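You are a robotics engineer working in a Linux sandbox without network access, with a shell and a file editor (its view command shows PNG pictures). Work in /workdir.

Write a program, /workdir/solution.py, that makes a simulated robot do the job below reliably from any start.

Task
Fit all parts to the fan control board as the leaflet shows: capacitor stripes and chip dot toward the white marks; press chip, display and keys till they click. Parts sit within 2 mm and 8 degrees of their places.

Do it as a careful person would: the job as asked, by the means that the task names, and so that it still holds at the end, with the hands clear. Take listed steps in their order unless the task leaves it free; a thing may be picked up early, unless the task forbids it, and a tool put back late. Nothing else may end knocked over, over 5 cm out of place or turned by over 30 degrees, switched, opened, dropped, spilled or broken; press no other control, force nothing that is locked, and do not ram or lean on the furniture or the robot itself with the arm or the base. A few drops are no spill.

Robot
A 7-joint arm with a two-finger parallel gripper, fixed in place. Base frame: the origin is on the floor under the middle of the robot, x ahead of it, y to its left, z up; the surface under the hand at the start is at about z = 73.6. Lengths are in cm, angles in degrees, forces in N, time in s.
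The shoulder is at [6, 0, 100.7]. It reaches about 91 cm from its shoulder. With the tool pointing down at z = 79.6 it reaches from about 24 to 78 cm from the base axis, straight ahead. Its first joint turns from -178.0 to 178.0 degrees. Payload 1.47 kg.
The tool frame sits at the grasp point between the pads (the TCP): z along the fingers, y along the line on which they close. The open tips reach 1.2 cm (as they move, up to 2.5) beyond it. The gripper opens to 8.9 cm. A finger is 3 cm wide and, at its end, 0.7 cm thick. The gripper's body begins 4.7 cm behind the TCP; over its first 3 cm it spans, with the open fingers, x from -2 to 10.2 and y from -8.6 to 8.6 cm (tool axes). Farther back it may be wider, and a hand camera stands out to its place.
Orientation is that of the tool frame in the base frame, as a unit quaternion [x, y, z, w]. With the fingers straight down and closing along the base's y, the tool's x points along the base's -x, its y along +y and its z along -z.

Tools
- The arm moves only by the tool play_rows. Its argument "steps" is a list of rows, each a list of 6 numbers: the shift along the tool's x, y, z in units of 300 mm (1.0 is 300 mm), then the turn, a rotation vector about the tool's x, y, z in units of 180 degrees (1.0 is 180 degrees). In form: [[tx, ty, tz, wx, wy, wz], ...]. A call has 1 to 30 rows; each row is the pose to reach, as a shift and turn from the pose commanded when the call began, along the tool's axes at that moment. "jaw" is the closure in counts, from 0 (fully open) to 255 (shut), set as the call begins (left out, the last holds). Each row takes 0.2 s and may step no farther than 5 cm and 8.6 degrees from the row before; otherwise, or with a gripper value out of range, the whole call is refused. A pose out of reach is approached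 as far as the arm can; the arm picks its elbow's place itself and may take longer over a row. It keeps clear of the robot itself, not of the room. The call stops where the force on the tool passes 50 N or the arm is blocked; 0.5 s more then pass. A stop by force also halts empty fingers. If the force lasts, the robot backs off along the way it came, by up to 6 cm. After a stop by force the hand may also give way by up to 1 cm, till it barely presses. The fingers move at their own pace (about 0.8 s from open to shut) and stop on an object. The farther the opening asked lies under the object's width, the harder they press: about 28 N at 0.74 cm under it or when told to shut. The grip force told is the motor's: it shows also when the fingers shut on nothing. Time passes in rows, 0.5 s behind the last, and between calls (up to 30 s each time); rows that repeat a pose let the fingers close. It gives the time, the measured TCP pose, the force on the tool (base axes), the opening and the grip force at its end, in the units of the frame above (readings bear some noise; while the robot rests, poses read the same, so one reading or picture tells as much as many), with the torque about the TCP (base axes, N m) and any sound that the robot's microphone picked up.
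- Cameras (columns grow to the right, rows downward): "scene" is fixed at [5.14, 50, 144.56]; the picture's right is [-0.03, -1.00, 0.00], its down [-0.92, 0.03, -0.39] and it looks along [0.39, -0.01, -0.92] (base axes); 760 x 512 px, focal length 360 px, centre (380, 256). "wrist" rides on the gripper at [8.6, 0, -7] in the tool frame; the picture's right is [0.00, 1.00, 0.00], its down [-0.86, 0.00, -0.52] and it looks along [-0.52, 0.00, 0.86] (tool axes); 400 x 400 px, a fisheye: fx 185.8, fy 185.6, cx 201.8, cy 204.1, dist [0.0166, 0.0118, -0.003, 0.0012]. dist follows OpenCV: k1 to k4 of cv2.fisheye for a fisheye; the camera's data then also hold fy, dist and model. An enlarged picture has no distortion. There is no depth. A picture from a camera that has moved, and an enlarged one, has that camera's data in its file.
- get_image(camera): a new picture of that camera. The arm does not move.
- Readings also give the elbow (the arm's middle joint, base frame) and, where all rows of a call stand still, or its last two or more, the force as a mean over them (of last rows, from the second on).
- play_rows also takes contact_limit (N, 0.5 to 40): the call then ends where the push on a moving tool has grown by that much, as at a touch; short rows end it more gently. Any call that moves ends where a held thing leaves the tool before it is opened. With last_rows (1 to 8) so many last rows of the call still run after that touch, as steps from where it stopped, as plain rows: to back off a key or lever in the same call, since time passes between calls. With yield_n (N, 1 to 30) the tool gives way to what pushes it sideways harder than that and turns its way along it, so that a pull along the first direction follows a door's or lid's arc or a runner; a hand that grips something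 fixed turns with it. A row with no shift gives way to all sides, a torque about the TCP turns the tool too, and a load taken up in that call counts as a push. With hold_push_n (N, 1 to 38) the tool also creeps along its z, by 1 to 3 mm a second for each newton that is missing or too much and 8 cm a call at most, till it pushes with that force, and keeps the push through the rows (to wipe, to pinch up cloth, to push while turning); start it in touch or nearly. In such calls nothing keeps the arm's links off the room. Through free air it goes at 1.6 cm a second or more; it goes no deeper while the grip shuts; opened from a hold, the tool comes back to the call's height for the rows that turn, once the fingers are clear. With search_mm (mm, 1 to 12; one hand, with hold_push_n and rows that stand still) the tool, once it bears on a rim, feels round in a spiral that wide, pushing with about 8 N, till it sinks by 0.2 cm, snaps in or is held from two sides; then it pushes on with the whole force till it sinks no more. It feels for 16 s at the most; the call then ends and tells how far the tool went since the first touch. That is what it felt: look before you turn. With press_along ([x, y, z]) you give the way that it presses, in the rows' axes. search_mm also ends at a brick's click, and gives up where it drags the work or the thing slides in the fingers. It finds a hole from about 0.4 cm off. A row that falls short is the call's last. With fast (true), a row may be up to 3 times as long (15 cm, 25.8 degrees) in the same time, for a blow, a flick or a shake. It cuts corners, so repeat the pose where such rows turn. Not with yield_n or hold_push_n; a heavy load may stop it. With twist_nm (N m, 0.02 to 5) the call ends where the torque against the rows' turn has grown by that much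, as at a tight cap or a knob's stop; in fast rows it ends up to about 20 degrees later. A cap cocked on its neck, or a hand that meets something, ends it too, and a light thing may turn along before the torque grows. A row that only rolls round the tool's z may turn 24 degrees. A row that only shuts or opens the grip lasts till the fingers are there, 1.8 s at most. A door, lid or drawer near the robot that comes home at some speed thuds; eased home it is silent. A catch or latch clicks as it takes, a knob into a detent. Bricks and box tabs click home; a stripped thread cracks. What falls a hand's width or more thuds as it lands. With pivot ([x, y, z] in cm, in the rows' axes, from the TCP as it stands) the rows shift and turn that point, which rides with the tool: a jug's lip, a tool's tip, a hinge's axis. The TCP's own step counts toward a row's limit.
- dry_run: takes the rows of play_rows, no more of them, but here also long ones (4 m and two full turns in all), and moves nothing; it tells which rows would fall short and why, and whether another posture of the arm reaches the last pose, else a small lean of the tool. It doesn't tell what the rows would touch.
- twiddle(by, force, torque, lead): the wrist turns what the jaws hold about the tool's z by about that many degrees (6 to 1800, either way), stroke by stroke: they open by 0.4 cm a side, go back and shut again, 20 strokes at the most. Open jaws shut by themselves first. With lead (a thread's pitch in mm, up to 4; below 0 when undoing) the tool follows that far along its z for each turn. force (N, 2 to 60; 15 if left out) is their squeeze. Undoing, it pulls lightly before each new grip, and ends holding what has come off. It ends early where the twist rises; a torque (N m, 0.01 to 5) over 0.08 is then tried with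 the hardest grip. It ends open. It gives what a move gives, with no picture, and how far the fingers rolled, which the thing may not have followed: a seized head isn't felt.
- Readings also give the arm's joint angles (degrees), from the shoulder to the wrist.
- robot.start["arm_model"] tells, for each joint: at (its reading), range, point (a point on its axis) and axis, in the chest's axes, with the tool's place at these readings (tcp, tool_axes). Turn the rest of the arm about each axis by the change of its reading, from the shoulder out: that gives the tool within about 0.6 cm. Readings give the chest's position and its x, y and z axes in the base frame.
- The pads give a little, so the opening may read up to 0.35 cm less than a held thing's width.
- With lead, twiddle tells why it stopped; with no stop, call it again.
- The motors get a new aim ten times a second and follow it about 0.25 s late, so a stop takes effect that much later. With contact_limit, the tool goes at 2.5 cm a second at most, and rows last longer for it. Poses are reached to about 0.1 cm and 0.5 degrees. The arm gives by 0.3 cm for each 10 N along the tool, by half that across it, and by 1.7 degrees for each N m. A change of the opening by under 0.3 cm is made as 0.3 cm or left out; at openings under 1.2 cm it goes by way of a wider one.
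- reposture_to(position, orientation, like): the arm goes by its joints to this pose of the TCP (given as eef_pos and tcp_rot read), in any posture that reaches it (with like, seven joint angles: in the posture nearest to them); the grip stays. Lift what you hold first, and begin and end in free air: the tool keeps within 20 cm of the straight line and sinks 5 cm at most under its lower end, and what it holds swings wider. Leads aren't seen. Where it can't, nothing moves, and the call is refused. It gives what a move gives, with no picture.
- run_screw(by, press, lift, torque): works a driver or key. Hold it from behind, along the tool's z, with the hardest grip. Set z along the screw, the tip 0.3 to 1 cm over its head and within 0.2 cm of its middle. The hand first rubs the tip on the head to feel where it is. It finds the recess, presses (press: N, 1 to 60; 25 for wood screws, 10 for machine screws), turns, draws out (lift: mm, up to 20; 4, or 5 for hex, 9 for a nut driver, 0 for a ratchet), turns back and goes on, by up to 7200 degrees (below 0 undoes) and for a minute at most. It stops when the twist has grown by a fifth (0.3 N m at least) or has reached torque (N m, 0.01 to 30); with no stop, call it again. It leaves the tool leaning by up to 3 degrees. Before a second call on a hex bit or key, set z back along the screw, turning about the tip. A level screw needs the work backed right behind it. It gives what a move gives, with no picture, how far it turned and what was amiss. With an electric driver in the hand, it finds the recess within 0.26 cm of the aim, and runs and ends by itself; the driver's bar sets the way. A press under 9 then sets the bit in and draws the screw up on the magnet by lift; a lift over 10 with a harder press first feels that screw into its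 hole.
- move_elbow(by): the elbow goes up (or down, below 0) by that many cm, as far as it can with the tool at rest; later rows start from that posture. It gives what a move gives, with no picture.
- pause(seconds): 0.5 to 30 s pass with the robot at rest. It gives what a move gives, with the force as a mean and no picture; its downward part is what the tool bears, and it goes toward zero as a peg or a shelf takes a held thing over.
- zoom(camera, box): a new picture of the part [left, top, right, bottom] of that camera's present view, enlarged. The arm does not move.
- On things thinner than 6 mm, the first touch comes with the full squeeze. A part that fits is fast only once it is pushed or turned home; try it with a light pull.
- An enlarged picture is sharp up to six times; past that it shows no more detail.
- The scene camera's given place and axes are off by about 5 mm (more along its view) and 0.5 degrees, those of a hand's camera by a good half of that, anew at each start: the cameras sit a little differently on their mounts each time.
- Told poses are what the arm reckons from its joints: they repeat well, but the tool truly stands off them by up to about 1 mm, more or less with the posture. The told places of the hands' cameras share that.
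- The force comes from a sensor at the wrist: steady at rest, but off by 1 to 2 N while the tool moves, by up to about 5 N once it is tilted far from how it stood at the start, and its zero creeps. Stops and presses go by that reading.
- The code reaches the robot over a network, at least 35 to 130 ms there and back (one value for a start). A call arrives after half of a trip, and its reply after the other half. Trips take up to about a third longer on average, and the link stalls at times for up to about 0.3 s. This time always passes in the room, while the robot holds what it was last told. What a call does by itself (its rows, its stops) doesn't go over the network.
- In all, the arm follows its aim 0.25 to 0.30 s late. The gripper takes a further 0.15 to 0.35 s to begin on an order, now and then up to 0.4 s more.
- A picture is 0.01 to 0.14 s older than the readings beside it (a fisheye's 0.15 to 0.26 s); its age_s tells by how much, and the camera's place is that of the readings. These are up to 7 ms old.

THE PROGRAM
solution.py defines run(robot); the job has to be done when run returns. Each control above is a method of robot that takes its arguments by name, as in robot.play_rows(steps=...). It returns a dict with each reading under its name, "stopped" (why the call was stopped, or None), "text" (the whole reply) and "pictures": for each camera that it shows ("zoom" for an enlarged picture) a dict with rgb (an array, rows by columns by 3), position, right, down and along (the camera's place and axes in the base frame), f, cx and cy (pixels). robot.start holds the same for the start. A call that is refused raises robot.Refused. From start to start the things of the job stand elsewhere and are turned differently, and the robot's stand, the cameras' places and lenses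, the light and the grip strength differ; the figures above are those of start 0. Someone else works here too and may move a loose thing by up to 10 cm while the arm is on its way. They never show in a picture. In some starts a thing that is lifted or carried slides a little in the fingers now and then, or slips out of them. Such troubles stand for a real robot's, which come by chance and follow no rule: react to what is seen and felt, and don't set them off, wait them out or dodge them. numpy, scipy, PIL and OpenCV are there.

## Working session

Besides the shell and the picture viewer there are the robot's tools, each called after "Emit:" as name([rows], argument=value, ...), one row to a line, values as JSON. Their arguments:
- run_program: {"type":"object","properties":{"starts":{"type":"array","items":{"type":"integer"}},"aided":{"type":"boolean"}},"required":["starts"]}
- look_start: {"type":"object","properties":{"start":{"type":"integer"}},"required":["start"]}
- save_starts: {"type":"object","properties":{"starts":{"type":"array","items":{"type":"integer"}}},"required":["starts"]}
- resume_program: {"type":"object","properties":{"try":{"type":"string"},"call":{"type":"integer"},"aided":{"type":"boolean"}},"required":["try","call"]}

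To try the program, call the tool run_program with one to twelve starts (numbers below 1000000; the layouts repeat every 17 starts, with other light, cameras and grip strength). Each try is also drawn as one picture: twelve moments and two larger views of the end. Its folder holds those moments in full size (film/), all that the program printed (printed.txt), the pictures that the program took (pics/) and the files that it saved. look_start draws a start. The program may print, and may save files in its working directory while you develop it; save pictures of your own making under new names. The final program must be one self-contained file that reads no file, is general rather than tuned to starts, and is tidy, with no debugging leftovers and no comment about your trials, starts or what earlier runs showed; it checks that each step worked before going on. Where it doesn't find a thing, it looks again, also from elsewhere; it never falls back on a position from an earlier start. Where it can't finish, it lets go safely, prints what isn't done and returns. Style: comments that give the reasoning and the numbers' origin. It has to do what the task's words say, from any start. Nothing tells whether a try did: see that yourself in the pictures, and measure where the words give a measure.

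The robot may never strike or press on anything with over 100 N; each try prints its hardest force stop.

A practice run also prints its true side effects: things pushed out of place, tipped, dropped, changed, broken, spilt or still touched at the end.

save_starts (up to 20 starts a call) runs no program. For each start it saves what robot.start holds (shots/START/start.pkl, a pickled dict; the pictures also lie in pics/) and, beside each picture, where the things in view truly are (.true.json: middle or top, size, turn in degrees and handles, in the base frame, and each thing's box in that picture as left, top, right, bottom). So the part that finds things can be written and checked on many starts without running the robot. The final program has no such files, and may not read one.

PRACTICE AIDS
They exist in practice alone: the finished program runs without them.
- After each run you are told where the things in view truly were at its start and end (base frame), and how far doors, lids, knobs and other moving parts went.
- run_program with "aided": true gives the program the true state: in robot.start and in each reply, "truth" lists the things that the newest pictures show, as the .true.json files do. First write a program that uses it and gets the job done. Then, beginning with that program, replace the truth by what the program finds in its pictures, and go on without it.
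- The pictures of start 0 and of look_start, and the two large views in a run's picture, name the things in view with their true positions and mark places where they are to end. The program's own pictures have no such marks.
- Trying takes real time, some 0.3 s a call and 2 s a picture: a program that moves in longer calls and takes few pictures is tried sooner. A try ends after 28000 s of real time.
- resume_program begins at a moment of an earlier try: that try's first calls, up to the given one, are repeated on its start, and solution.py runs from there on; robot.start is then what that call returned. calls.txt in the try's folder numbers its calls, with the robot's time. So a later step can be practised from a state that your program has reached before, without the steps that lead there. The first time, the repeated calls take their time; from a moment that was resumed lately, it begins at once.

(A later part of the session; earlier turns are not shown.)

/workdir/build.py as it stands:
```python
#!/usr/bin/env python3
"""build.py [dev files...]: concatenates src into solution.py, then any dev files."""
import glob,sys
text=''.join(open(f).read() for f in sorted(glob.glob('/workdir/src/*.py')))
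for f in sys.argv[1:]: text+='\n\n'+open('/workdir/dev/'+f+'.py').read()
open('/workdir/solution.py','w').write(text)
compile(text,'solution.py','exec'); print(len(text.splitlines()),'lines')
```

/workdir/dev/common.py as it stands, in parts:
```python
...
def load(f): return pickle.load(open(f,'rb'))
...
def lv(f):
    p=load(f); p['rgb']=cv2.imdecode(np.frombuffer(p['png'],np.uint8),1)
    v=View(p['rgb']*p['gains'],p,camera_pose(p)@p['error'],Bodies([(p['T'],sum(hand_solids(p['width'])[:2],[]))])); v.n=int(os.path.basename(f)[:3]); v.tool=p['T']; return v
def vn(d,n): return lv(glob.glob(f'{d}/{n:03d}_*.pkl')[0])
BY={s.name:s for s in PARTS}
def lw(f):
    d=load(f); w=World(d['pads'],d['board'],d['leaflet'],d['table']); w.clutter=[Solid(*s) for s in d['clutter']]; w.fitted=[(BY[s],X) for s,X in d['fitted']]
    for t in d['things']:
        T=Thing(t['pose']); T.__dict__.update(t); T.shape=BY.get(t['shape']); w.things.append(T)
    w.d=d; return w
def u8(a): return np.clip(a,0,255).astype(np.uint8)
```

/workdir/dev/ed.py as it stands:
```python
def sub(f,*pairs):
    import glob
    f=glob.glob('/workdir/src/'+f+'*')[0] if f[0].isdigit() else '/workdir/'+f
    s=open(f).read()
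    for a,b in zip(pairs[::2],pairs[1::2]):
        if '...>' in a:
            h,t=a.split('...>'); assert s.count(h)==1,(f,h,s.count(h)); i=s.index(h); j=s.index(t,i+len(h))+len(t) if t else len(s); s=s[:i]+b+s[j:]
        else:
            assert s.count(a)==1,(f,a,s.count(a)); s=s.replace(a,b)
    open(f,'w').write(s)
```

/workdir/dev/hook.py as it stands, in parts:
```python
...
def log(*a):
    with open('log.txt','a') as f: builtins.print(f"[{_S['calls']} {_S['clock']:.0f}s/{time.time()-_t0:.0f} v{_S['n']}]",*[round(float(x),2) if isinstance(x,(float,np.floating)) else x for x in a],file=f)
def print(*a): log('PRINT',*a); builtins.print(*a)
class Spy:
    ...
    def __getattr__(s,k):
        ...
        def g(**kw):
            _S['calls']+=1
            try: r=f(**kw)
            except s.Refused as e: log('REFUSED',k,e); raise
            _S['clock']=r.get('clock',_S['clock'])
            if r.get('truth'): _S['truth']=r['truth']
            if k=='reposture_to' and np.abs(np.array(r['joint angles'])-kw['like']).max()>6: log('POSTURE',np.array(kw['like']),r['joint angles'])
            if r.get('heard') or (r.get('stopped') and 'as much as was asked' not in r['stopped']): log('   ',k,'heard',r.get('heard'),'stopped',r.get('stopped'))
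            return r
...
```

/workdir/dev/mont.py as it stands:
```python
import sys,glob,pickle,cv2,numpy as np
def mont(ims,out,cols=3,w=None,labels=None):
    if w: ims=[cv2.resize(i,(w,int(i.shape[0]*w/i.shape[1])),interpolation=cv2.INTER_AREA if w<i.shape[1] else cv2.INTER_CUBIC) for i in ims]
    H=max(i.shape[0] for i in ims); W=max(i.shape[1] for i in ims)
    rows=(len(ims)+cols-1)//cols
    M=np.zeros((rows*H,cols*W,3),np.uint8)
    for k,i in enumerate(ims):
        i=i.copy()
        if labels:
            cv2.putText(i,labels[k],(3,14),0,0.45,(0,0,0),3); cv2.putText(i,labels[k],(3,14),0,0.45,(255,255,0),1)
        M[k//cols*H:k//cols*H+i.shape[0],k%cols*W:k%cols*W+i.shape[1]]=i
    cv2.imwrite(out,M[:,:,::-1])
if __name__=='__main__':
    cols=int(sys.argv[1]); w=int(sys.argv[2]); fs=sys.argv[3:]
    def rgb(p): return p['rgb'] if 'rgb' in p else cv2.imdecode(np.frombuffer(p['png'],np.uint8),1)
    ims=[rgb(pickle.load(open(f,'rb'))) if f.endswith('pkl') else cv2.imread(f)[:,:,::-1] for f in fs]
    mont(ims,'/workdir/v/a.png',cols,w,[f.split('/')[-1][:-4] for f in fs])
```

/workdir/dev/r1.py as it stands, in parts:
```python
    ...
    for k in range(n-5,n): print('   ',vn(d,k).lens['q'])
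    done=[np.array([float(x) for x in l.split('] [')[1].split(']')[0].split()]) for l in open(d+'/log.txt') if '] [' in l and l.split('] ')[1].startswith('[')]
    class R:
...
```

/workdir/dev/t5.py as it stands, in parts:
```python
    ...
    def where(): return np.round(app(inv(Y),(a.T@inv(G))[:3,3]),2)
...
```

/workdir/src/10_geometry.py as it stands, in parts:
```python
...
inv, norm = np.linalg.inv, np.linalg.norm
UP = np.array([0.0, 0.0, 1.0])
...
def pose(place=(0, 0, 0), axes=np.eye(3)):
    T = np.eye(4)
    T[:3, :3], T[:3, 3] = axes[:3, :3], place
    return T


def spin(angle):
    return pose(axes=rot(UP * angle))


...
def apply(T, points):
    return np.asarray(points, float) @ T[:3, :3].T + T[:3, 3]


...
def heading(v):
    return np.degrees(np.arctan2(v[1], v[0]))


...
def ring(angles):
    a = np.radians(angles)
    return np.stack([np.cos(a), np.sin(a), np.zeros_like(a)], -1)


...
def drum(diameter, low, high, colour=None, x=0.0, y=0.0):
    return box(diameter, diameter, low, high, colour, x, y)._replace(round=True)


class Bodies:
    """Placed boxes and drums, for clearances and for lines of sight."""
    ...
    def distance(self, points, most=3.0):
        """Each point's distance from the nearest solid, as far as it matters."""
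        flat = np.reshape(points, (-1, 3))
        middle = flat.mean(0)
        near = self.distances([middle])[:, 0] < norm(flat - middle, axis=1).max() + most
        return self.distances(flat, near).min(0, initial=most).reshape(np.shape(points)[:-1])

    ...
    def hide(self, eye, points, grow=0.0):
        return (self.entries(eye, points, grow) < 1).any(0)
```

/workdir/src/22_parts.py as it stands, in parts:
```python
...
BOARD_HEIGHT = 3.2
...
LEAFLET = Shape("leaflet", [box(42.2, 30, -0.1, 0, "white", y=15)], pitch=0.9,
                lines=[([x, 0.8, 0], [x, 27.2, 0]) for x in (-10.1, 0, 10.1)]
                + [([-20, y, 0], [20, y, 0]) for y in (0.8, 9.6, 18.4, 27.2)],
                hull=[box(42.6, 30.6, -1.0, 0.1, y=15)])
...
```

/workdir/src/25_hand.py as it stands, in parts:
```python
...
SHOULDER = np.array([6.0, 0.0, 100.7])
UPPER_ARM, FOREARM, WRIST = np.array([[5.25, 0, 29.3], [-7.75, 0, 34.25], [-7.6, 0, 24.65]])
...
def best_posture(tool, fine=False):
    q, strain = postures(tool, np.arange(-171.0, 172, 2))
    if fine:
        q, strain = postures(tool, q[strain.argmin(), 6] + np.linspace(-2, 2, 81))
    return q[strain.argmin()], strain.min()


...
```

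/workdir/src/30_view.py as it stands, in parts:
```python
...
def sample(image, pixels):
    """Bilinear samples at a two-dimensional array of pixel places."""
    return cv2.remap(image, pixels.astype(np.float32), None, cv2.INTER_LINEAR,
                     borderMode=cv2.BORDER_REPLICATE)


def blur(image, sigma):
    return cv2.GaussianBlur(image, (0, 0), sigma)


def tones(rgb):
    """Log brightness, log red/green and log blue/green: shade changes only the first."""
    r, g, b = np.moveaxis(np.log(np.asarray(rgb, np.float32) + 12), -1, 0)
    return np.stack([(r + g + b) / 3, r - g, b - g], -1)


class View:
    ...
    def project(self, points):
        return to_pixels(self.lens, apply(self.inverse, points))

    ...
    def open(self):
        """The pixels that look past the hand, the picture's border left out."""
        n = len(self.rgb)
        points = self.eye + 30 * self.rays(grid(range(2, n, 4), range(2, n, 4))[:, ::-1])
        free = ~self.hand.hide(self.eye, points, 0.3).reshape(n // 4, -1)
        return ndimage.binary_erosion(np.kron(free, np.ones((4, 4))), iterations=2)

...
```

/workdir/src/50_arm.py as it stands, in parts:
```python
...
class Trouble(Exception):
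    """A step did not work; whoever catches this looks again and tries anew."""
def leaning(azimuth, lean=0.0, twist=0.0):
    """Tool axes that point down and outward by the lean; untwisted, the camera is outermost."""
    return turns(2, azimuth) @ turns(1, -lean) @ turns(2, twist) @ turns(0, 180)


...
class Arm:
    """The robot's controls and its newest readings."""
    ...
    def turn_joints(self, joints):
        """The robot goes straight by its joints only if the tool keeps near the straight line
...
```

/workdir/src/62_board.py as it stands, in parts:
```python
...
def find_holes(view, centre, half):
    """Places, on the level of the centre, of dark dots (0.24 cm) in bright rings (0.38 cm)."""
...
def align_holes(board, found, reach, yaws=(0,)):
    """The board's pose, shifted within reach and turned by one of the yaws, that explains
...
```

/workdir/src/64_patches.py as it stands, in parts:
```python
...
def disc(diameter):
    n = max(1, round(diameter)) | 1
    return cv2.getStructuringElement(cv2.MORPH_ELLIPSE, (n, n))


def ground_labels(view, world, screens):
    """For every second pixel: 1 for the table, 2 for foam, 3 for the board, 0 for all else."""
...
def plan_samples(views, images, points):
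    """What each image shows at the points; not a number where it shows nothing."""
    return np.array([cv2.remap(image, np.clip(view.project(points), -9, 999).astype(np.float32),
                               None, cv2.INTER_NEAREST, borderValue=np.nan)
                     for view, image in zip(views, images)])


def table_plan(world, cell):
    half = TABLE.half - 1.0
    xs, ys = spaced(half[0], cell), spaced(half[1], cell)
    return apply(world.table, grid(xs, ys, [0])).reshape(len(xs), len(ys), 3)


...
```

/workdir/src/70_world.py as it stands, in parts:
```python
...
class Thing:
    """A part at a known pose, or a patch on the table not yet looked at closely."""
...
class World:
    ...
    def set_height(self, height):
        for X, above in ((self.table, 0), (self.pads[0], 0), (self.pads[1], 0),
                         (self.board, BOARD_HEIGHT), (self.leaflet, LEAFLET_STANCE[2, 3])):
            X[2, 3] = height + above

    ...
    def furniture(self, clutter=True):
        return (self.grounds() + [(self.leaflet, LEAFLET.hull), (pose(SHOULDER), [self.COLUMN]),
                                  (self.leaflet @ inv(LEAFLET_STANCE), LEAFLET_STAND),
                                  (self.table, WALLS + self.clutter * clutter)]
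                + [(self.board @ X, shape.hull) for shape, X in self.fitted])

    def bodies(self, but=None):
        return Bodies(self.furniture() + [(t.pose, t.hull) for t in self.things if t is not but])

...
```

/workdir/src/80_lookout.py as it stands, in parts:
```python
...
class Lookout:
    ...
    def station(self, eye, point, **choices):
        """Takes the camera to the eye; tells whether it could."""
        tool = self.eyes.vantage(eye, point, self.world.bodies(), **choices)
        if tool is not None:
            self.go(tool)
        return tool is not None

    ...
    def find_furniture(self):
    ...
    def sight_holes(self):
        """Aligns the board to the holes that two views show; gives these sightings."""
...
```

View /workdir/runs/016_start26/film.png

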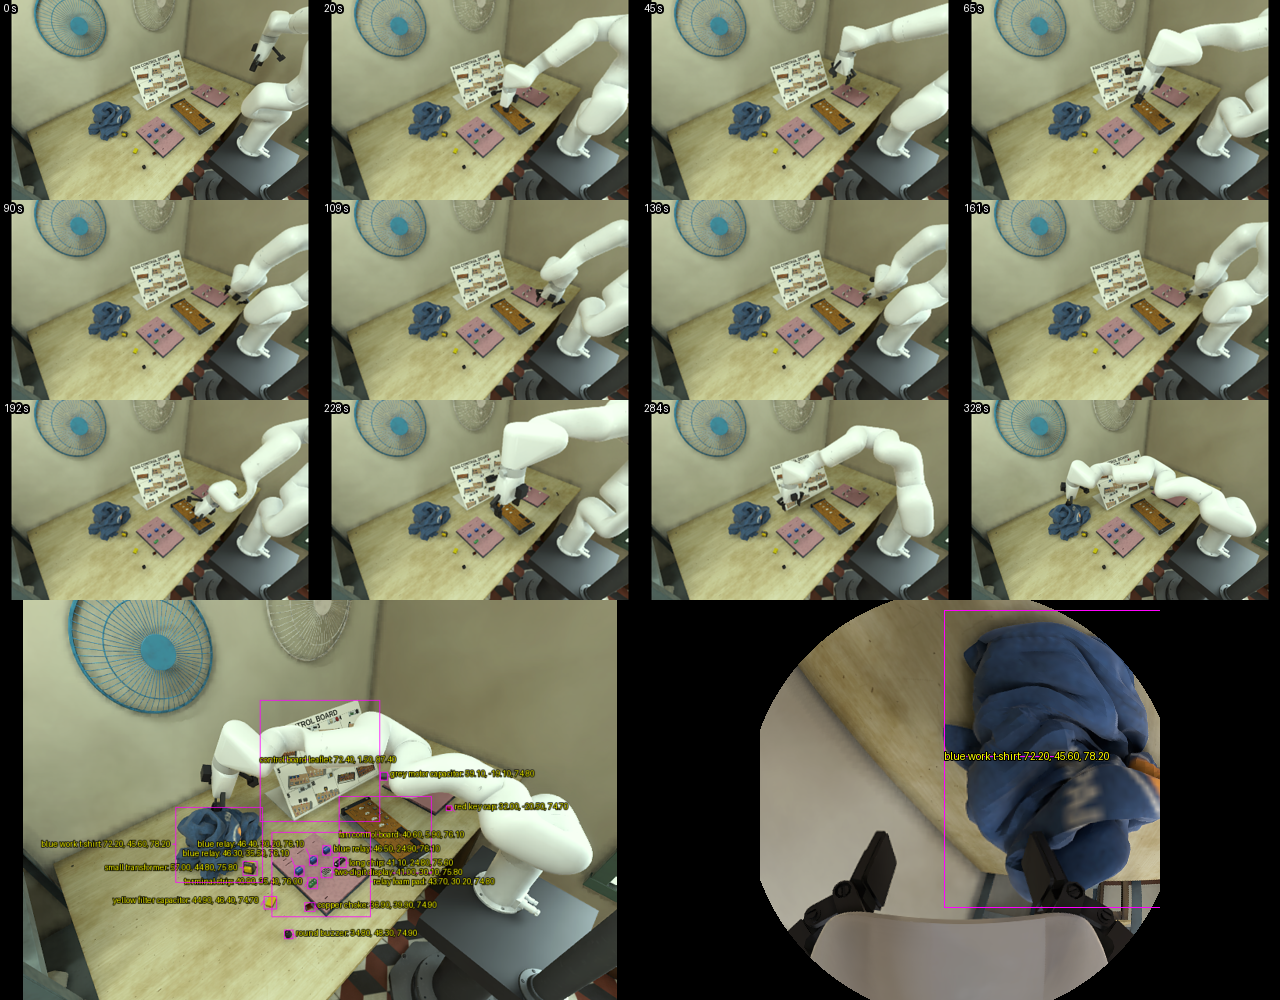

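```bash
cd /workdir/dev && python3 q5.py ../runs/016_start{26,33,2,1} | cut -c1-200; cp ../v/a.png ../v/b.png; cd ..; ls runs/016_start6 | head -8; python3 dev/mont.py 3 400 runs/016_start6/00[345]_*.pkl runs/016_start26/01[678]_*.pkl; cd dev; python3 - <<'E'
from common import *
for az in (-31,-27,-22,-15): print(best_posture(pose([*(SHOULDER+38*ring(az))[:2],107.6],leaning(az,33)),True))
E
```

```text
../runs/016_start26 50 36 miss [] 0.3 3.4 [6.2, 4.8, 4.8, 4.6, 4.5, 4.5, 4.5, 3.5, 3.4, 3.1, 2.9, 2.9, 2.7, 2.7, 2.6, 2.5, 2.4, 2.4, 2.4, 2.3, 2.3, 2.2, 2.2, 2.0, 2.0, 2.0, 2.0, 1.8, 1.7, 1.6, 1.6, 1.
../runs/016_start33 27 33 miss [] 0.1 2.4 [7.7, 5.3, 5.2, 5.2, 4.9, 4.5, 3.0, 2.8, 2.6, 2.6, 2.5, 2.5, 2.5, 2.5, 2.5, 2.4, 2.4, 2.3, 2.3, 2.2, 2.2, 2.0, 1.9, 1.8, 1.7, 1.5, 1.3, 1.2, 1.1, 0.8, 0.7, 0.
../runs/016_start2 38 36 miss [] 0.2 2.7 [7.2, 4.8, 4.7, 4.7, 4.6, 3.9, 3.8, 3.3, 3.1, 2.8, 2.6, 2.6, 2.5, 2.5, 2.4, 2.3, 2.3, 2.2, 2.2, 2.1, 2.0, 2.0, 2.0, 1.9, 1.7, 1.7, 1.6, 1.5, 1.4, 1.2, 1.0, 0.9
../runs/016_start1 43 27 miss [] 0.2 2.7 [8.4, 4.8, 4.5, 4.5, 4.4, 4.3, 4.0, 3.2, 2.7, 2.6, 2.6, 2.5, 2.5, 2.4, 2.4, 2.4, 2.3, 2.3, 2.3, 2.2, 2.1, 2.0, 1.6, 1.4, 1.4, 1.0, 0.6]
000_wide_views.pkl
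001_wide_views.pkl
002_wide_views.pkl
003_sight_holes.pkl
004_sight_holes.pkl
005_track_board.pkl
006_wide_views.pkl
007_wide_views.pkl
(array([-31.   , -44.749,   0.   , 149.247,   0.   ,  42.503,   0.   ]), np.float64(0.018915708015871936))
(array([-27.   , -44.749,   0.   , 149.247,   0.   ,  42.503,   0.   ]), np.float64(0.018915708015872))
(array([-22.   , -44.749,   0.   , 149.247,   0.   ,  42.503,   0.   ]), np.float64(0.018915708015871977))
(array([-15.   , -44.749,   0.   , 149.247,   0.   ,  42.503,   0.   ]), np.float64(0.018915708015872012))
```

View /workdir/v/a.png

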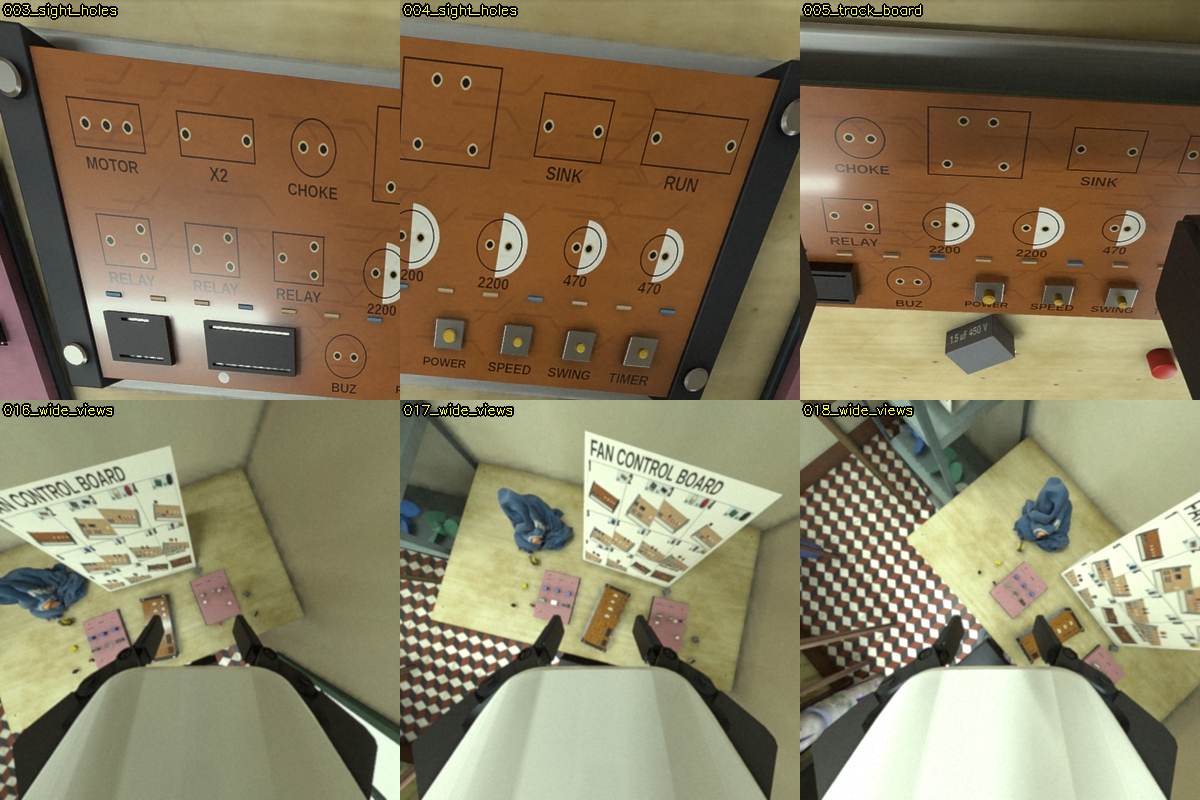

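View /workdir/v/b.png

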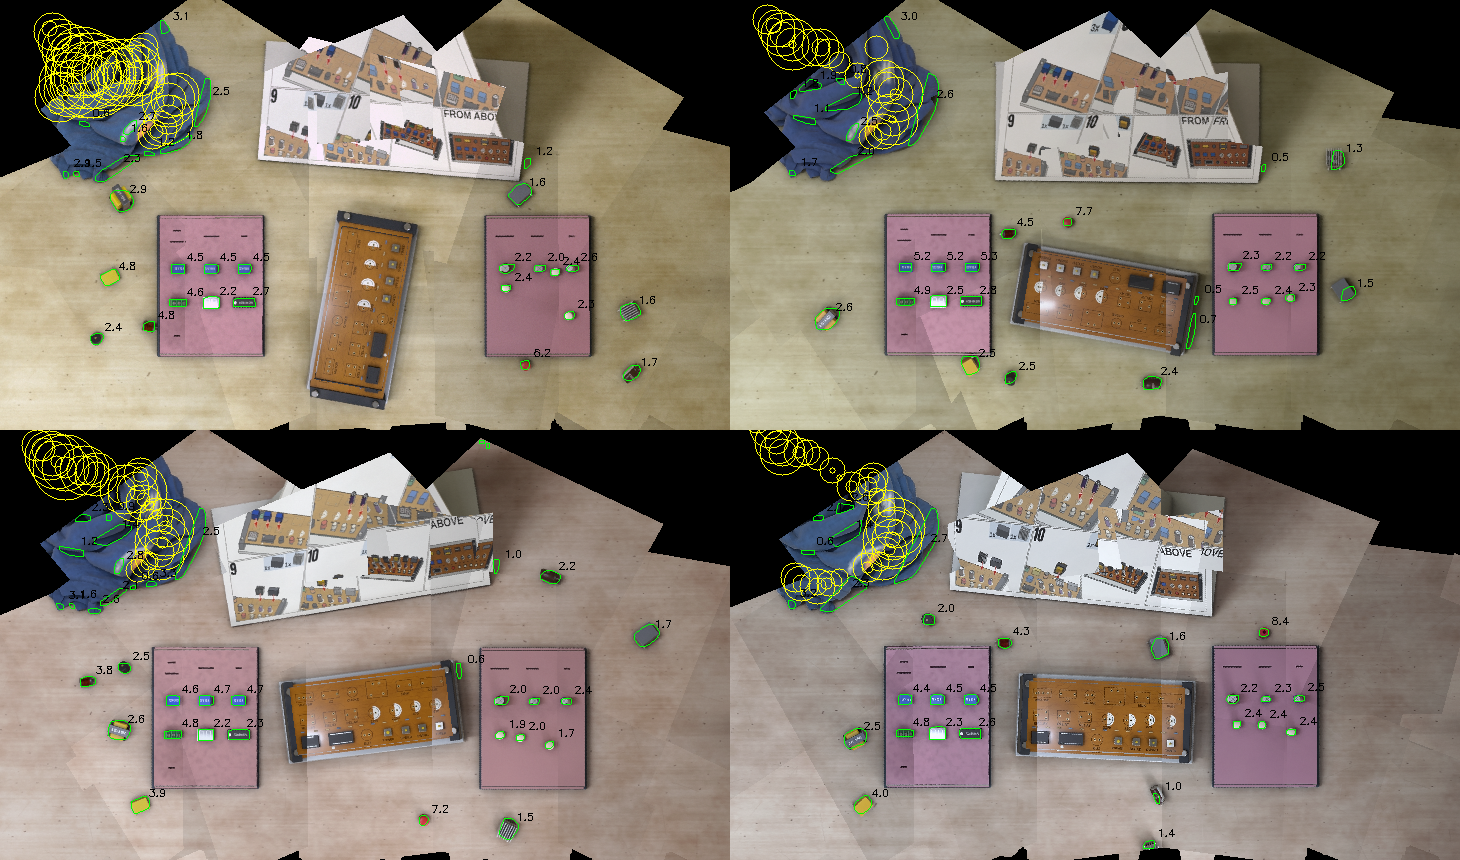

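```bash
cd /workdir/dev && cat > r7.py <<'E'
from common import *
ims=[]
for d in ('../runs/016_start33','../runs/016_start1'):
    w=lw(d+'/world.pk'); views=[lv(f) for f in sorted(glob.glob(d+"/*_wide_views.pkl"))[-3:]]
    screens, plan, images = Bodies(w.furniture(clutter=False)), table_plan(w, 0.5), []
    for view in views:
        table = np.kron(ground_labels(view, w, screens) == 1, np.ones((2, 2), bool))
        images.append(np.where(table, tones(blur(view.rgb, 1.5)) @ np.float32([-0.15, -1, 1]), np.nan))
    S=plan_samples(views, images, plan + 0.5 * UP); m=np.nanmedian(np.fmin.reduce(S))
    for s in [*S,np.fmin.reduce(S)]: ims.append(np.dstack([u8(np.nan_to_num(s-m)*120+60)]*2+[u8(np.isnan(s)*255)]).transpose(1,0,2)[::-1].copy())
mont(ims,'/workdir/v/a.png',4)
d='../runs/016_start6'; vs=[vn(d,n) for n in range(6)]
w=World(*find_furniture(vs[:3],73.6)); print(w.board[:3,3])
cs=apply(w.board,[[-6,0,0],[6,0,0]]); f=np.vstack([find_holes(v,c,8) for v,c in zip(vs[3:5],cs)]); B,n=align_holes(w.board,f,2,np.add.outer([0, 180], np.arange(-3, 3.1, 0.5)).ravel()); print(B[:3,3],heading(B[:3,0]),n,len(f))
c=apply(B,[1.3,1,0]); f=find_holes(vs[5],c,8); print(len(f),align_holes(B,f,1.3,(0,-1.5,1.5,-3,3))[1])
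E
python3 r7.py
```

```text
[44.627 -1.151 77.287]
[44.609 -0.867 77.287] -96.58543597585455 22 31
16 10
```

View /workdir/v/a.png

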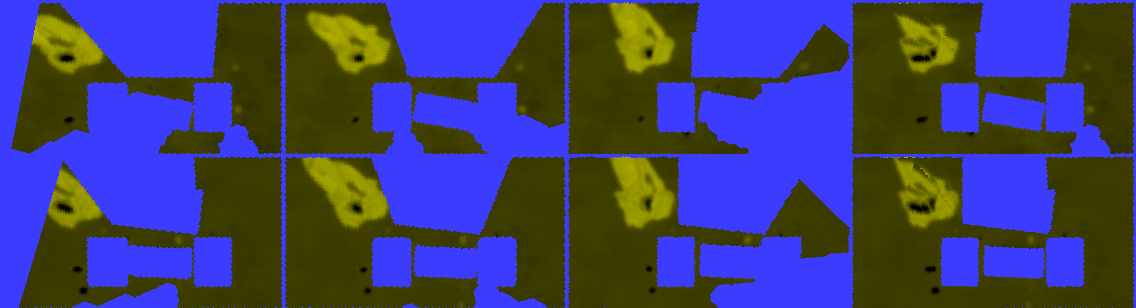

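```bash
cd /workdir/dev && sed -i "s/(('..\/runs\/014_start22',56).*:$/(('..\/runs\/016_start26',51),('..\/runs\/016_start1',127),('..\/runs\/016_start22',131)):/" r1.py && python3 - <<'E'
from ed import sub
sub('dev/r1.py',"for l in open(d+'/log.txt') if","for l in open(d+'/log.txt').read().split('trouble the robot')[0].splitlines() if")
sub('dev/hook.py',"log('REFUSED',k,e)","log('REFUSED',k,e,np.array(kw.get('like',[])),np.array(kw.get('position',[])))")
E
python3 r1.py; cat > t12.py <<'E'
def run(robot):
    robot=Spy(robot)
    try:
        arm=Arm(robot)
        for q1 in (-15,-22,-27,-35,-50,-70):
            for q2,q4 in ((-45,149),(-45,120),(-35,149),(-35,120),(-25,125)):
                q=np.array([q1,q2,0,q4,0,42.5,0.])
                try: arm.turn_joints(q); log('ok',q,arm.tool[:3,3],arm.joints)
                except robot.Refused: pass
    except Exception: log(traceback.format_exc())
E
cd ..; python3 build.py hook t12
```

```text
../runs/016_start26 q [-30.2 -18.8   8.  165.5 127.3  -7.  -67.1] [ 28.6  -19.43  82.85]
    [-43.6 -13.5  -1.9 124.9   4.5  54.4 -18. ]
    [-43.6 -13.5  -1.9 124.9   4.5  54.4 -18. ]
    [-43.6 -13.5  -1.9 124.9   4.5  54.4 -18. ]
    [-39.7 -18.3   0.8 146.7   0.4  51.6  -0.6]
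    [-23.8  16.8  -0.2 116.1  -0.1  47.1  59.6]
[ 31.98  -20.444  74.93 ]
  -> [-38.25  -42.866   0.005 165.923   0.004  56.943  -0.05 ] [ 25.201 -15.135  88.91 ]
look
  -> [-19.334   1.544  -0.354 139.335   0.015  39.121  63.5  ] [ 44.849 -13.9    83.516]
look
  -> [ -62.669  -19.476   -0.058  160.825   -0.031   38.65  -164.5  ] [ 19.852 -26.864  83.516]
look
../runs/016_start1 q [ 94.   16.9   3.5 107.2  -1.2  55.7   0.6] [-0.73 53.52 89.79]
    [ 80.8  54.7   0.4  72.6   6.1  23.  -10.6]
    [ 95.   77.3  -0.3  40.4 -17.9  18.7  23.1]
    [92.4 33.  -1.5 83.   0.8 64.  -0.3]
    [100.8  57.9   0.9  49.3  -0.9  72.6  10.1]
    [84.2 28.6  1.2 99.1 -1.1 52.3 39.6]
[-1.899 62.05  75.8  ]
  -> [ 97.155  17.066   0.087 106.955  -0.031  55.979   0.   ] [-0.792 53.512 89.78 ]
look
  -> [108.075  56.427  -0.024  52.031   0.021  71.542  55.8  ] [-15.661  66.414  84.386]
look
  -> [ 74.088  12.665  -0.004 143.755 -69.173 -12.152  48.4  ] [ 7.125 46.954 81.022]
look
../runs/016_start22 q [ 94.3  17.2   3.1 109.7  -1.1  53.2   0.7] [-0.65 52.86 88.11]
    [ 54.3  14.9   7.4 141.5 -65.5 -10.   45.1]
    [ 54.3  14.9   7.4 141.5 -65.5 -10.   45.1]
    [77.9 28.   2.1 91.1 -1.1 60.9  0.6]
    [89.3 49.6  1.3 64.5 -1.  66.  10.7]
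    [ 72.9  24.4   0.6 106.2  -0.3  49.6  38.9]
[-1.808 61.448 74.14 ]
  -> [ 97.143  17.218   0.083 109.675  -0.031  53.107   0.   ] [-0.703 52.909 88.12 ]
look
  -> [108.148  55.06   -0.008  57.199   0.007  67.742  55.9  ] [-15.568  65.815  82.726]
look
  -> [110.108  33.801  -2.856  73.483   1.663  72.756  55.   ] [-13.699  60.113  94.726]
  -> [ 77.868  13.73   -0.023 150.261 -37.759 -15.741  19.75 ] [ 7.213 46.349 79.362]
look
1536 lines
```

Emit:
run_program(starts=[13], aided=true)

```text
start 13: the program ran to its end; ended at 35 s after 30 calls; force stops 0; side effects: none; picture: runs/017_start13/film.png
truly, at the start (base frame, cm): fan control board middle [47.1, 2.3, 76.9], turned -104.0 degrees; round buzzer middle [38.4, 42.8, 75.6], turned -99.0 degrees; terminal strip middle [42.5, 34.5, 76.8], turned -92.0 degrees; blue relay middle [47.9, 34.3, 76.8], turned -92.0 degrees; blue relay middle [47.8, 29.0, 76.8], turned -92.0 degrees; blue relay middle [47.6, 23.7, 76.8], turned -92.0 degrees; small purple capacitor middle [46.1, -21.5, 77.0], turned -58.0 degrees; small purple capacitor middle [45.9, -28.7, 77.0], turned -92.0 degrees; tall brown capacitor middle [39.0, -33.4, 75.7], turned -3.0 degrees; tall brown capacitor middle [46.2, -18.1, 77.3], turned 88.0 degrees; yellow filter capacitor middle [60.3, 34.5, 75.4], turned -74.0 degrees; copper choke middle [43.0, 42.4, 75.6], turned 86.0 degrees; finned board cooler middle [51.2, -35.8, 75.7], turned -30.0 degrees; grey motor capacitor middle [31.6, -2.9, 75.6], turned -19.0 degrees; small transformer middle [55.3, 43.1, 76.5], turned -16.0 degrees; long chip middle [42.2, 23.9, 76.3], turned -92.0 degrees
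truly, at the end (base frame, cm): fan control board middle [47.1, 2.3, 76.9], turned -104.0 degrees; round buzzer middle [38.4, 42.8, 75.6], turned -99.0 degrees; terminal strip middle [42.5, 34.5, 76.8], turned -92.0 degrees; blue relay middle [47.9, 34.3, 76.8], turned -92.0 degrees; blue relay middle [47.8, 29.0, 76.8], turned -92.0 degrees; blue relay middle [47.6, 23.7, 76.8], turned -92.0 degrees; small purple capacitor middle [45.9, -28.7, 77.0], turned -92.0 degrees; tall brown capacitor middle [39.0, -33.4, 75.7], turned -3.0 degrees; tall brown capacitor middle [46.2, -18.1, 77.3], turned 88.0 degrees; yellow filter capacitor middle [60.3, 34.5, 75.4], turned -74.0 degrees; copper choke middle [43.0, 42.4, 75.6], turned 86.0 degrees; finned board cooler middle [51.2, -35.8, 75.7], turned -30.0 degrees; grey motor capacitor middle [31.6, -2.9, 75.6], turned -19.0 degrees; small transformer middle [55.3, 43.1, 76.5], turned -16.0 degrees; long chip middle [42.2, 23.9, 76.3], turned -92.0 degrees; two-digit display middle [42.4, 29.2, 76.5], turned -92.0 degrees
```

```bash
cd /workdir && cut -d']' -f2- runs/017_start13/log.txt | sed 's/reposture_to it found no way there; nothing moved//' | cut -c1-100
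```

```text
 ok [-15.  -45.    0.  149.    0.   42.5   0. ] [ 42.71  -9.78 108.03] [-14.4 -45.2  -0.5 149.1  -0.
 ok [-15.  -45.    0.  120.    0.   42.5   0. ] [ 44.09 -10.16 136.94] [-14.2 -45.   -0.3 119.7  -1.
 ok [-15.  -35.    0.  149.    0.   42.5   0. ] [ 43.41 -10.   101.27] [-13.6 -35.1  -1.2 149.1  -1.
 ok [-15.  -35.    0.  120.    0.   42.5   0. ] [ 49.63 -11.7  129.49] [-14.8 -34.9  -0.1 119.8  -0.
 ok [-15.  -25.    0.  125.    0.   42.5   0. ] [ 52.85 -12.48 116.19] [-14.5 -25.   -0.4 125.   -0.
 ok [-22.  -45.    0.  149.    0.   42.5   0. ] [ 41.26 -14.21 108.  ] [-21.7 -45.2  -0.2 149.2  -0.
 ok [-22.  -45.    0.  120.    0.   42.5   0. ] [ 42.58 -14.79 136.92] [-21.1 -45.   -0.5 119.8  -0.
 ok [-22.  -35.    0.  149.    0.   42.5   0. ] [ 41.92 -14.54 101.18] [-20.4 -35.2  -1.5 149.4  -1.
 ok [-22.  -35.    0.  120.    0.   42.5   0. ] [ 47.85 -16.84 129.5 ] [-21.3 -35.1  -0.4 120.   -0.
 ok [-22.  -25.    0.  125.    0.   42.5   0. ] [ 50.98 -18.21 116.22] [-20.8 -25.   -1.  125.   -0.
 REFUSED  [-27.  -45.    0.  149.    0.   42.5   0. ] [ 39.9  -17.27 108.  ]
 REFUSED  [-27.  -45.    0.  120.    0.   42.5   0. ] [ 41.15 -17.91 136.84]
 ok [-27.  -35.    0.  149.    0.   42.5   0. ] [ 40.49 -17.56 101.24] [-26.3 -35.2  -0.6 149.2  -0.
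 ok [-27.  -35.    0.  120.    0.   42.5   0. ] [ 46.23 -20.5  129.5 ] [-25.5 -34.9  -1.  119.8  -1.
 ok [-27.  -25.    0.  125.    0.   42.5   0. ] [ 49.17 -22.04 116.2 ] [-25.  -25.1  -1.7 125.1  -1.
 REFUSED  [-35.  -45.    0.  149.    0.   42.5   0. ] [ 37.16 -21.82 108.  ]
 REFUSED  [-35.  -45.    0.  120.    0.   42.5   0. ] [ 38.31 -22.62 136.84]
 ok [-35.  -35.    0.  149.    0.   42.5   0. ] [ 37.66 -22.23 101.24] [-34.1 -35.3  -1.  149.3  -0.
 ok [-35.  -35.    0.  120.    0.   42.5   0. ] [ 43.01 -25.9  129.47] [-35.4 -34.9   0.2 119.8   0.
 ok [-35.  -25.    0.  125.    0.   42.5   0. ] [ 45.73 -27.86 116.15] [-34.9 -25.   -0.1 125.1  -0.
 REFUSED  [-50.  -45.    0.  149.    0.   42.5   0. ] [ 30.45 -29.14 108.  ]
 REFUSED  [-50.  -45.    0.  120.    0.   42.5   0. ] [ 31.35 -30.22 136.84]
 ok [-50.  -35.    0.  149.    0.   42.5   0. ] [ 30.87 -29.64 101.24] [-49.2 -35.1  -0.8 149.1  -0.
 ok [-50.  -35.    0.  120.    0.   42.5   0. ] [ 35.04 -34.56 129.34] [-47.9 -35.1  -1.3 120.1  -2.
 ok [-50.  -25.    0.  125.    0.   42.5   0. ] [ 37.13 -37.17 116.33] [-47.  -25.   -2.5 124.8  -2.
 REFUSED  [-70.  -45.    0.  149.    0.   42.5   0. ] [ 19.01 -35.75 108.  ]
 REFUSED  [-70.  -45.    0.  120.    0.   42.5   0. ] [ 19.49 -37.07 136.84]
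 ok [-70.  -35.    0.  149.    0.   42.5   0. ] [ 19.15 -36.34 101.32] [-68.7 -35.4  -1.3 149.3  -1.
 ok [-70.  -35.    0.  120.    0.   42.5   0. ] [ 21.42 -42.35 129.38] [-71.2 -35.1   0.8 120.1   1.
 ok [-70.  -25.    0.  125.    0.   42.5   0. ] [ 22.56 -45.59 116.33] [-70.2 -25.1   0.2 124.9  -0.
```

```bash
cd /workdir/dev && python3 - <<'E'
from ed import sub
sub('25','''# The wrist camera in the tool frame''','''# The robot's column, and the scene camera's mast behind it, which the elbow cannot pass.
MAST = np.array([-9.0, 19.0])
STAND = pose(), [drum(20, 55, 109, None, *SHOULDER[:2]), drum(8, 55, 150, None, *MAST)]
# The wrist camera in the tool frame''','''    return q, np.where(able & (np.abs(upper[:, 2, 1]) < 0.6), strain, np.inf)''',
'''    able &= norm((SHOULDER + upper @ UPPER_ARM)[:, :2] - MAST, axis=1) > 12.6
    return q, np.where(able & (np.abs(upper[:, 2, 1]) < 0.6), strain, np.inf)''')
sub('70','''    COLUMN = drum(20, -45, 8)  # the robot's own, around its shoulder

''','','''(self.leaflet, LEAFLET.hull), (pose(SHOULDER), [self.COLUMN]),''','''STAND, (self.leaflet, LEAFLET.hull),''')
sub('80','Bodies([]))','Bodies([STAND]))','''            if self.station(apply(world.board, [x, 0, 22]), world.board[:3, 3]) and self.sight_holes():
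                break
        else:
            raise Trouble("the board's holes are not in sight")
''','''            if self.station(apply(world.board, [x, 0, 22]), world.board[:3, 3]):
                first = self.sight_holes()
                if first:
                    break
        else:
            raise Trouble("the board's holes are not in sight")
        world.board = resect_board(first, world.board)
        world.set_height(world.board[2, 3] - BOARD_HEIGHT)
''','''            for k, distance in product(sorted(range(len(ways)), key=merit, reverse=True), (21, 27)):''',
'''            for k, distance in product(sorted(range(len(ways)), key=merit, reverse=True), (21, 28)):''')
sub('62','''def adjust_camera(''','''def resect_board(sightings, board):
    """The board's pose, its height too, that explains holes seen from one place."""
    def misses(x):
        return np.concatenate([(view.project(apply(board @ pose(x[:3]) @ spin(x[3]), holes))
                                - pixels).ravel() for view, pixels, holes in sightings])

    x = least_squares(misses, np.zeros(4), loss="soft_l1").x
    return board @ pose(x[:3]) @ spin(x[3])


def adjust_camera(''')
sub('64','''    screens, plan, images = Bodies(world.furniture(clutter=False))...>    depth = ''','''    screens, plan, images = Bodies(world.furniture(clutter=False)), table_plan(world, 0.5), []
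    for view in views:
        table = np.kron(ground_labels(view, world, screens) == 1, np.ones((2, 2), bool))
        blue = tones(blur(view.rgb, 1.5)) @ np.float32([-0.15, -1, 1])
        blue = blue > (np.median(blue[table]) if table.any() else 0) + 0.35
        blue = ndimage.binary_fill_holes(ndimage.binary_closing(blue & table, disc(5)))
        images.append(np.where(table, blue, np.nan))
    mask = np.fmin.reduce(plan_samples(views, images, plan + 0.5 * UP)) > 0
    mask = ndimage.binary_fill_holes(ndimage.binary_closing(mask, disc(5)))
    mask = ndimage.binary_propagation(ndimage.binary_erosion(mask, disc(13)),
                                      mask=ndimage.binary_opening(mask, disc(5)))
    depth = ''','''            patches.append(Thing(pose(plan[mine].mean(0)), None, plan[mine],
                                 np.nanmean(samples[:, mine]) * girth ** 2))''','''            hem = heaps.distance(plan[mine] + UP).mean() < 1.0
            patches.append(Thing(pose(plan[mine].mean(0)), None, plan[mine],
                                 np.nanmean(samples[:, mine]) * girth ** 2 / (1 + 3 * hem)))''','''    patches = []
''','''    patches, heaps = [], Bodies([(world.table, world.clutter)])
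''')
E
python3 q5.py ../runs/016_start{26,33,2,1} ../runs/014_start{20,21} | cut -c1-250
```

```text
../runs/016_start26 44 30 miss [] 0.3 3.1 [6.2, 4.8, 4.8, 4.6, 4.5, 4.5, 4.5, 3.5, 3.5, 3.4, 2.9, 2.7, 2.6, 2.4, 2.4, 2.4, 2.3, 2.2, 2.2, 2.0, 2.0, 2.0, 2.0, 1.7, 1.6, 1.6, 1.2, 0.9, 0.7, 0.3]
../runs/016_start33 49 27 miss [] 0.2 3.2 [7.7, 5.3, 5.2, 5.2, 4.9, 4.5, 3.1, 2.8, 2.6, 2.5, 2.5, 2.5, 2.5, 2.4, 2.4, 2.3, 2.3, 2.3, 2.2, 2.2, 1.5, 1.3, 0.9, 0.7, 0.5, 0.5, 0.2]
../runs/016_start2 49 28 miss [] 0.2 2.9 [7.2, 4.8, 4.7, 4.7, 4.6, 3.9, 3.8, 2.6, 2.5, 2.4, 2.3, 2.2, 2.2, 2.0, 2.0, 2.0, 1.9, 1.7, 1.7, 1.5, 1.0, 0.8, 0.6, 0.5, 0.4, 0.4, 0.3, 0.2]
../runs/016_start1 55 25 miss [] 0.2 3.4 [8.4, 4.8, 4.5, 4.5, 4.4, 4.3, 4.0, 2.6, 2.5, 2.5, 2.4, 2.4, 2.4, 2.3, 2.3, 2.2, 2.0, 1.6, 1.4, 1.0, 0.9, 0.6, 0.3, 0.3, 0.2]
../runs/014_start20 50 29 miss [] 0.2 3.0 [6.4, 6.2, 6.0, 5.9, 5.9, 5.3, 4.1, 3.4, 2.7, 2.7, 2.7, 2.5, 2.4, 2.3, 2.3, 2.2, 2.2, 2.1, 1.9, 1.8, 1.6, 1.2, 0.9, 0.7, 0.6, 0.5, 0.5, 0.4, 0.4]
../runs/014_start21 55 35 miss [] 0.2 3.6 [6.2, 6.1, 5.1, 5.0, 5.0, 4.2, 3.7, 3.5, 3.4, 2.8, 2.7, 2.6, 2.4, 2.2, 2.2, 2.0, 1.9, 1.9, 1.9, 1.8, 1.8, 1.7, 1.7, 1.4, 1.4, 1.2, 1.0, 0.9, 0.9, 0.9, 0.9, 0.8, 0.8, 0.2, 0.2]
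```

View /workdir/v/a.png

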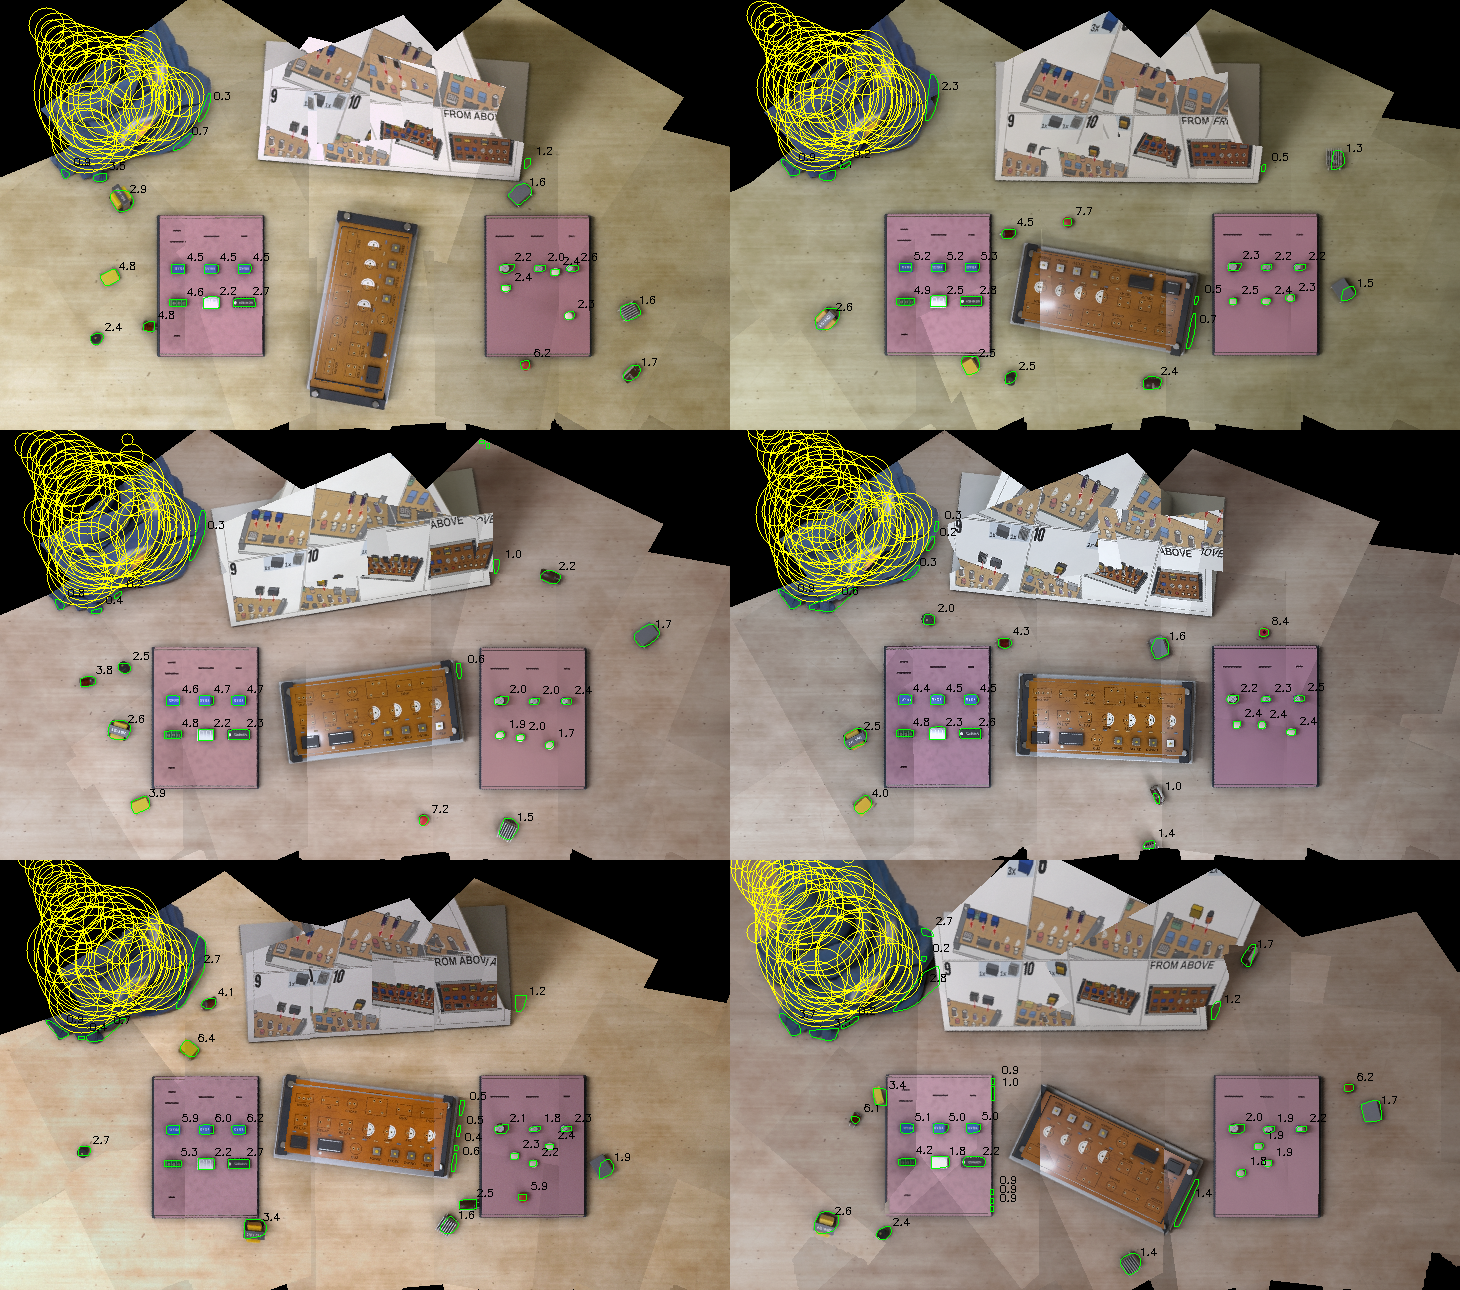

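```bash
cd /workdir/dev && cat > r8.py <<'E'
from common import *
R=load('id0.pk'); ims=[]
for name in ('relay','terminal strip','buzzer','purple capacitor'):
    x=[x for x in R if x[2]==name and '016' in x[0]][1]; w=lw(x[0]+'/world.pk'); sh=BY[name]; X=x[3]
    for n in w.d['groups'][x[1]][:2]:
        v=vn(x[0],n); P,C=sh.skin; seen=~sh.bodies.hide(apply(inv(X),v.eye),P,-.02); u=v.project(apply(X,P[seen])); im=u8(v.rgb)
        print(name,np.median(sample(v.rgb,u[None])[0],0),v.lens['gains'])
        for a in u: im[int(a[1]),int(a[0])]=255,0,0
        c=u.mean(0).astype(int); ims.append(cv2.resize(im[c[1]-75:c[1]+75,c[0]-75:c[0]+75],None,fx=2,fy=2))
mont(ims,'/workdir/v/a.png',4)
E
python3 r8.py
```

```text
relay [ 81.435 113.219 200.963] [0.974 0.994 1.034]
relay [ 50.938  85.146 160.882] [0.974 0.994 1.034]
terminal strip [ 75.951 141.31  105.026] [0.993 0.996 1.011]
terminal strip [54.182 74.611 57.538] [0.993 0.996 1.011]
buzzer [55.406 50.74  48.764] [0.993 0.996 1.011]
buzzer [46.354 44.817 46.186] [0.993 0.996 1.011]
purple capacitor [68.107 46.997 91.324] [0.974 0.994 1.034]
purple capacitor [80.801 62.887 79.537] [0.974 0.994 1.034]
```

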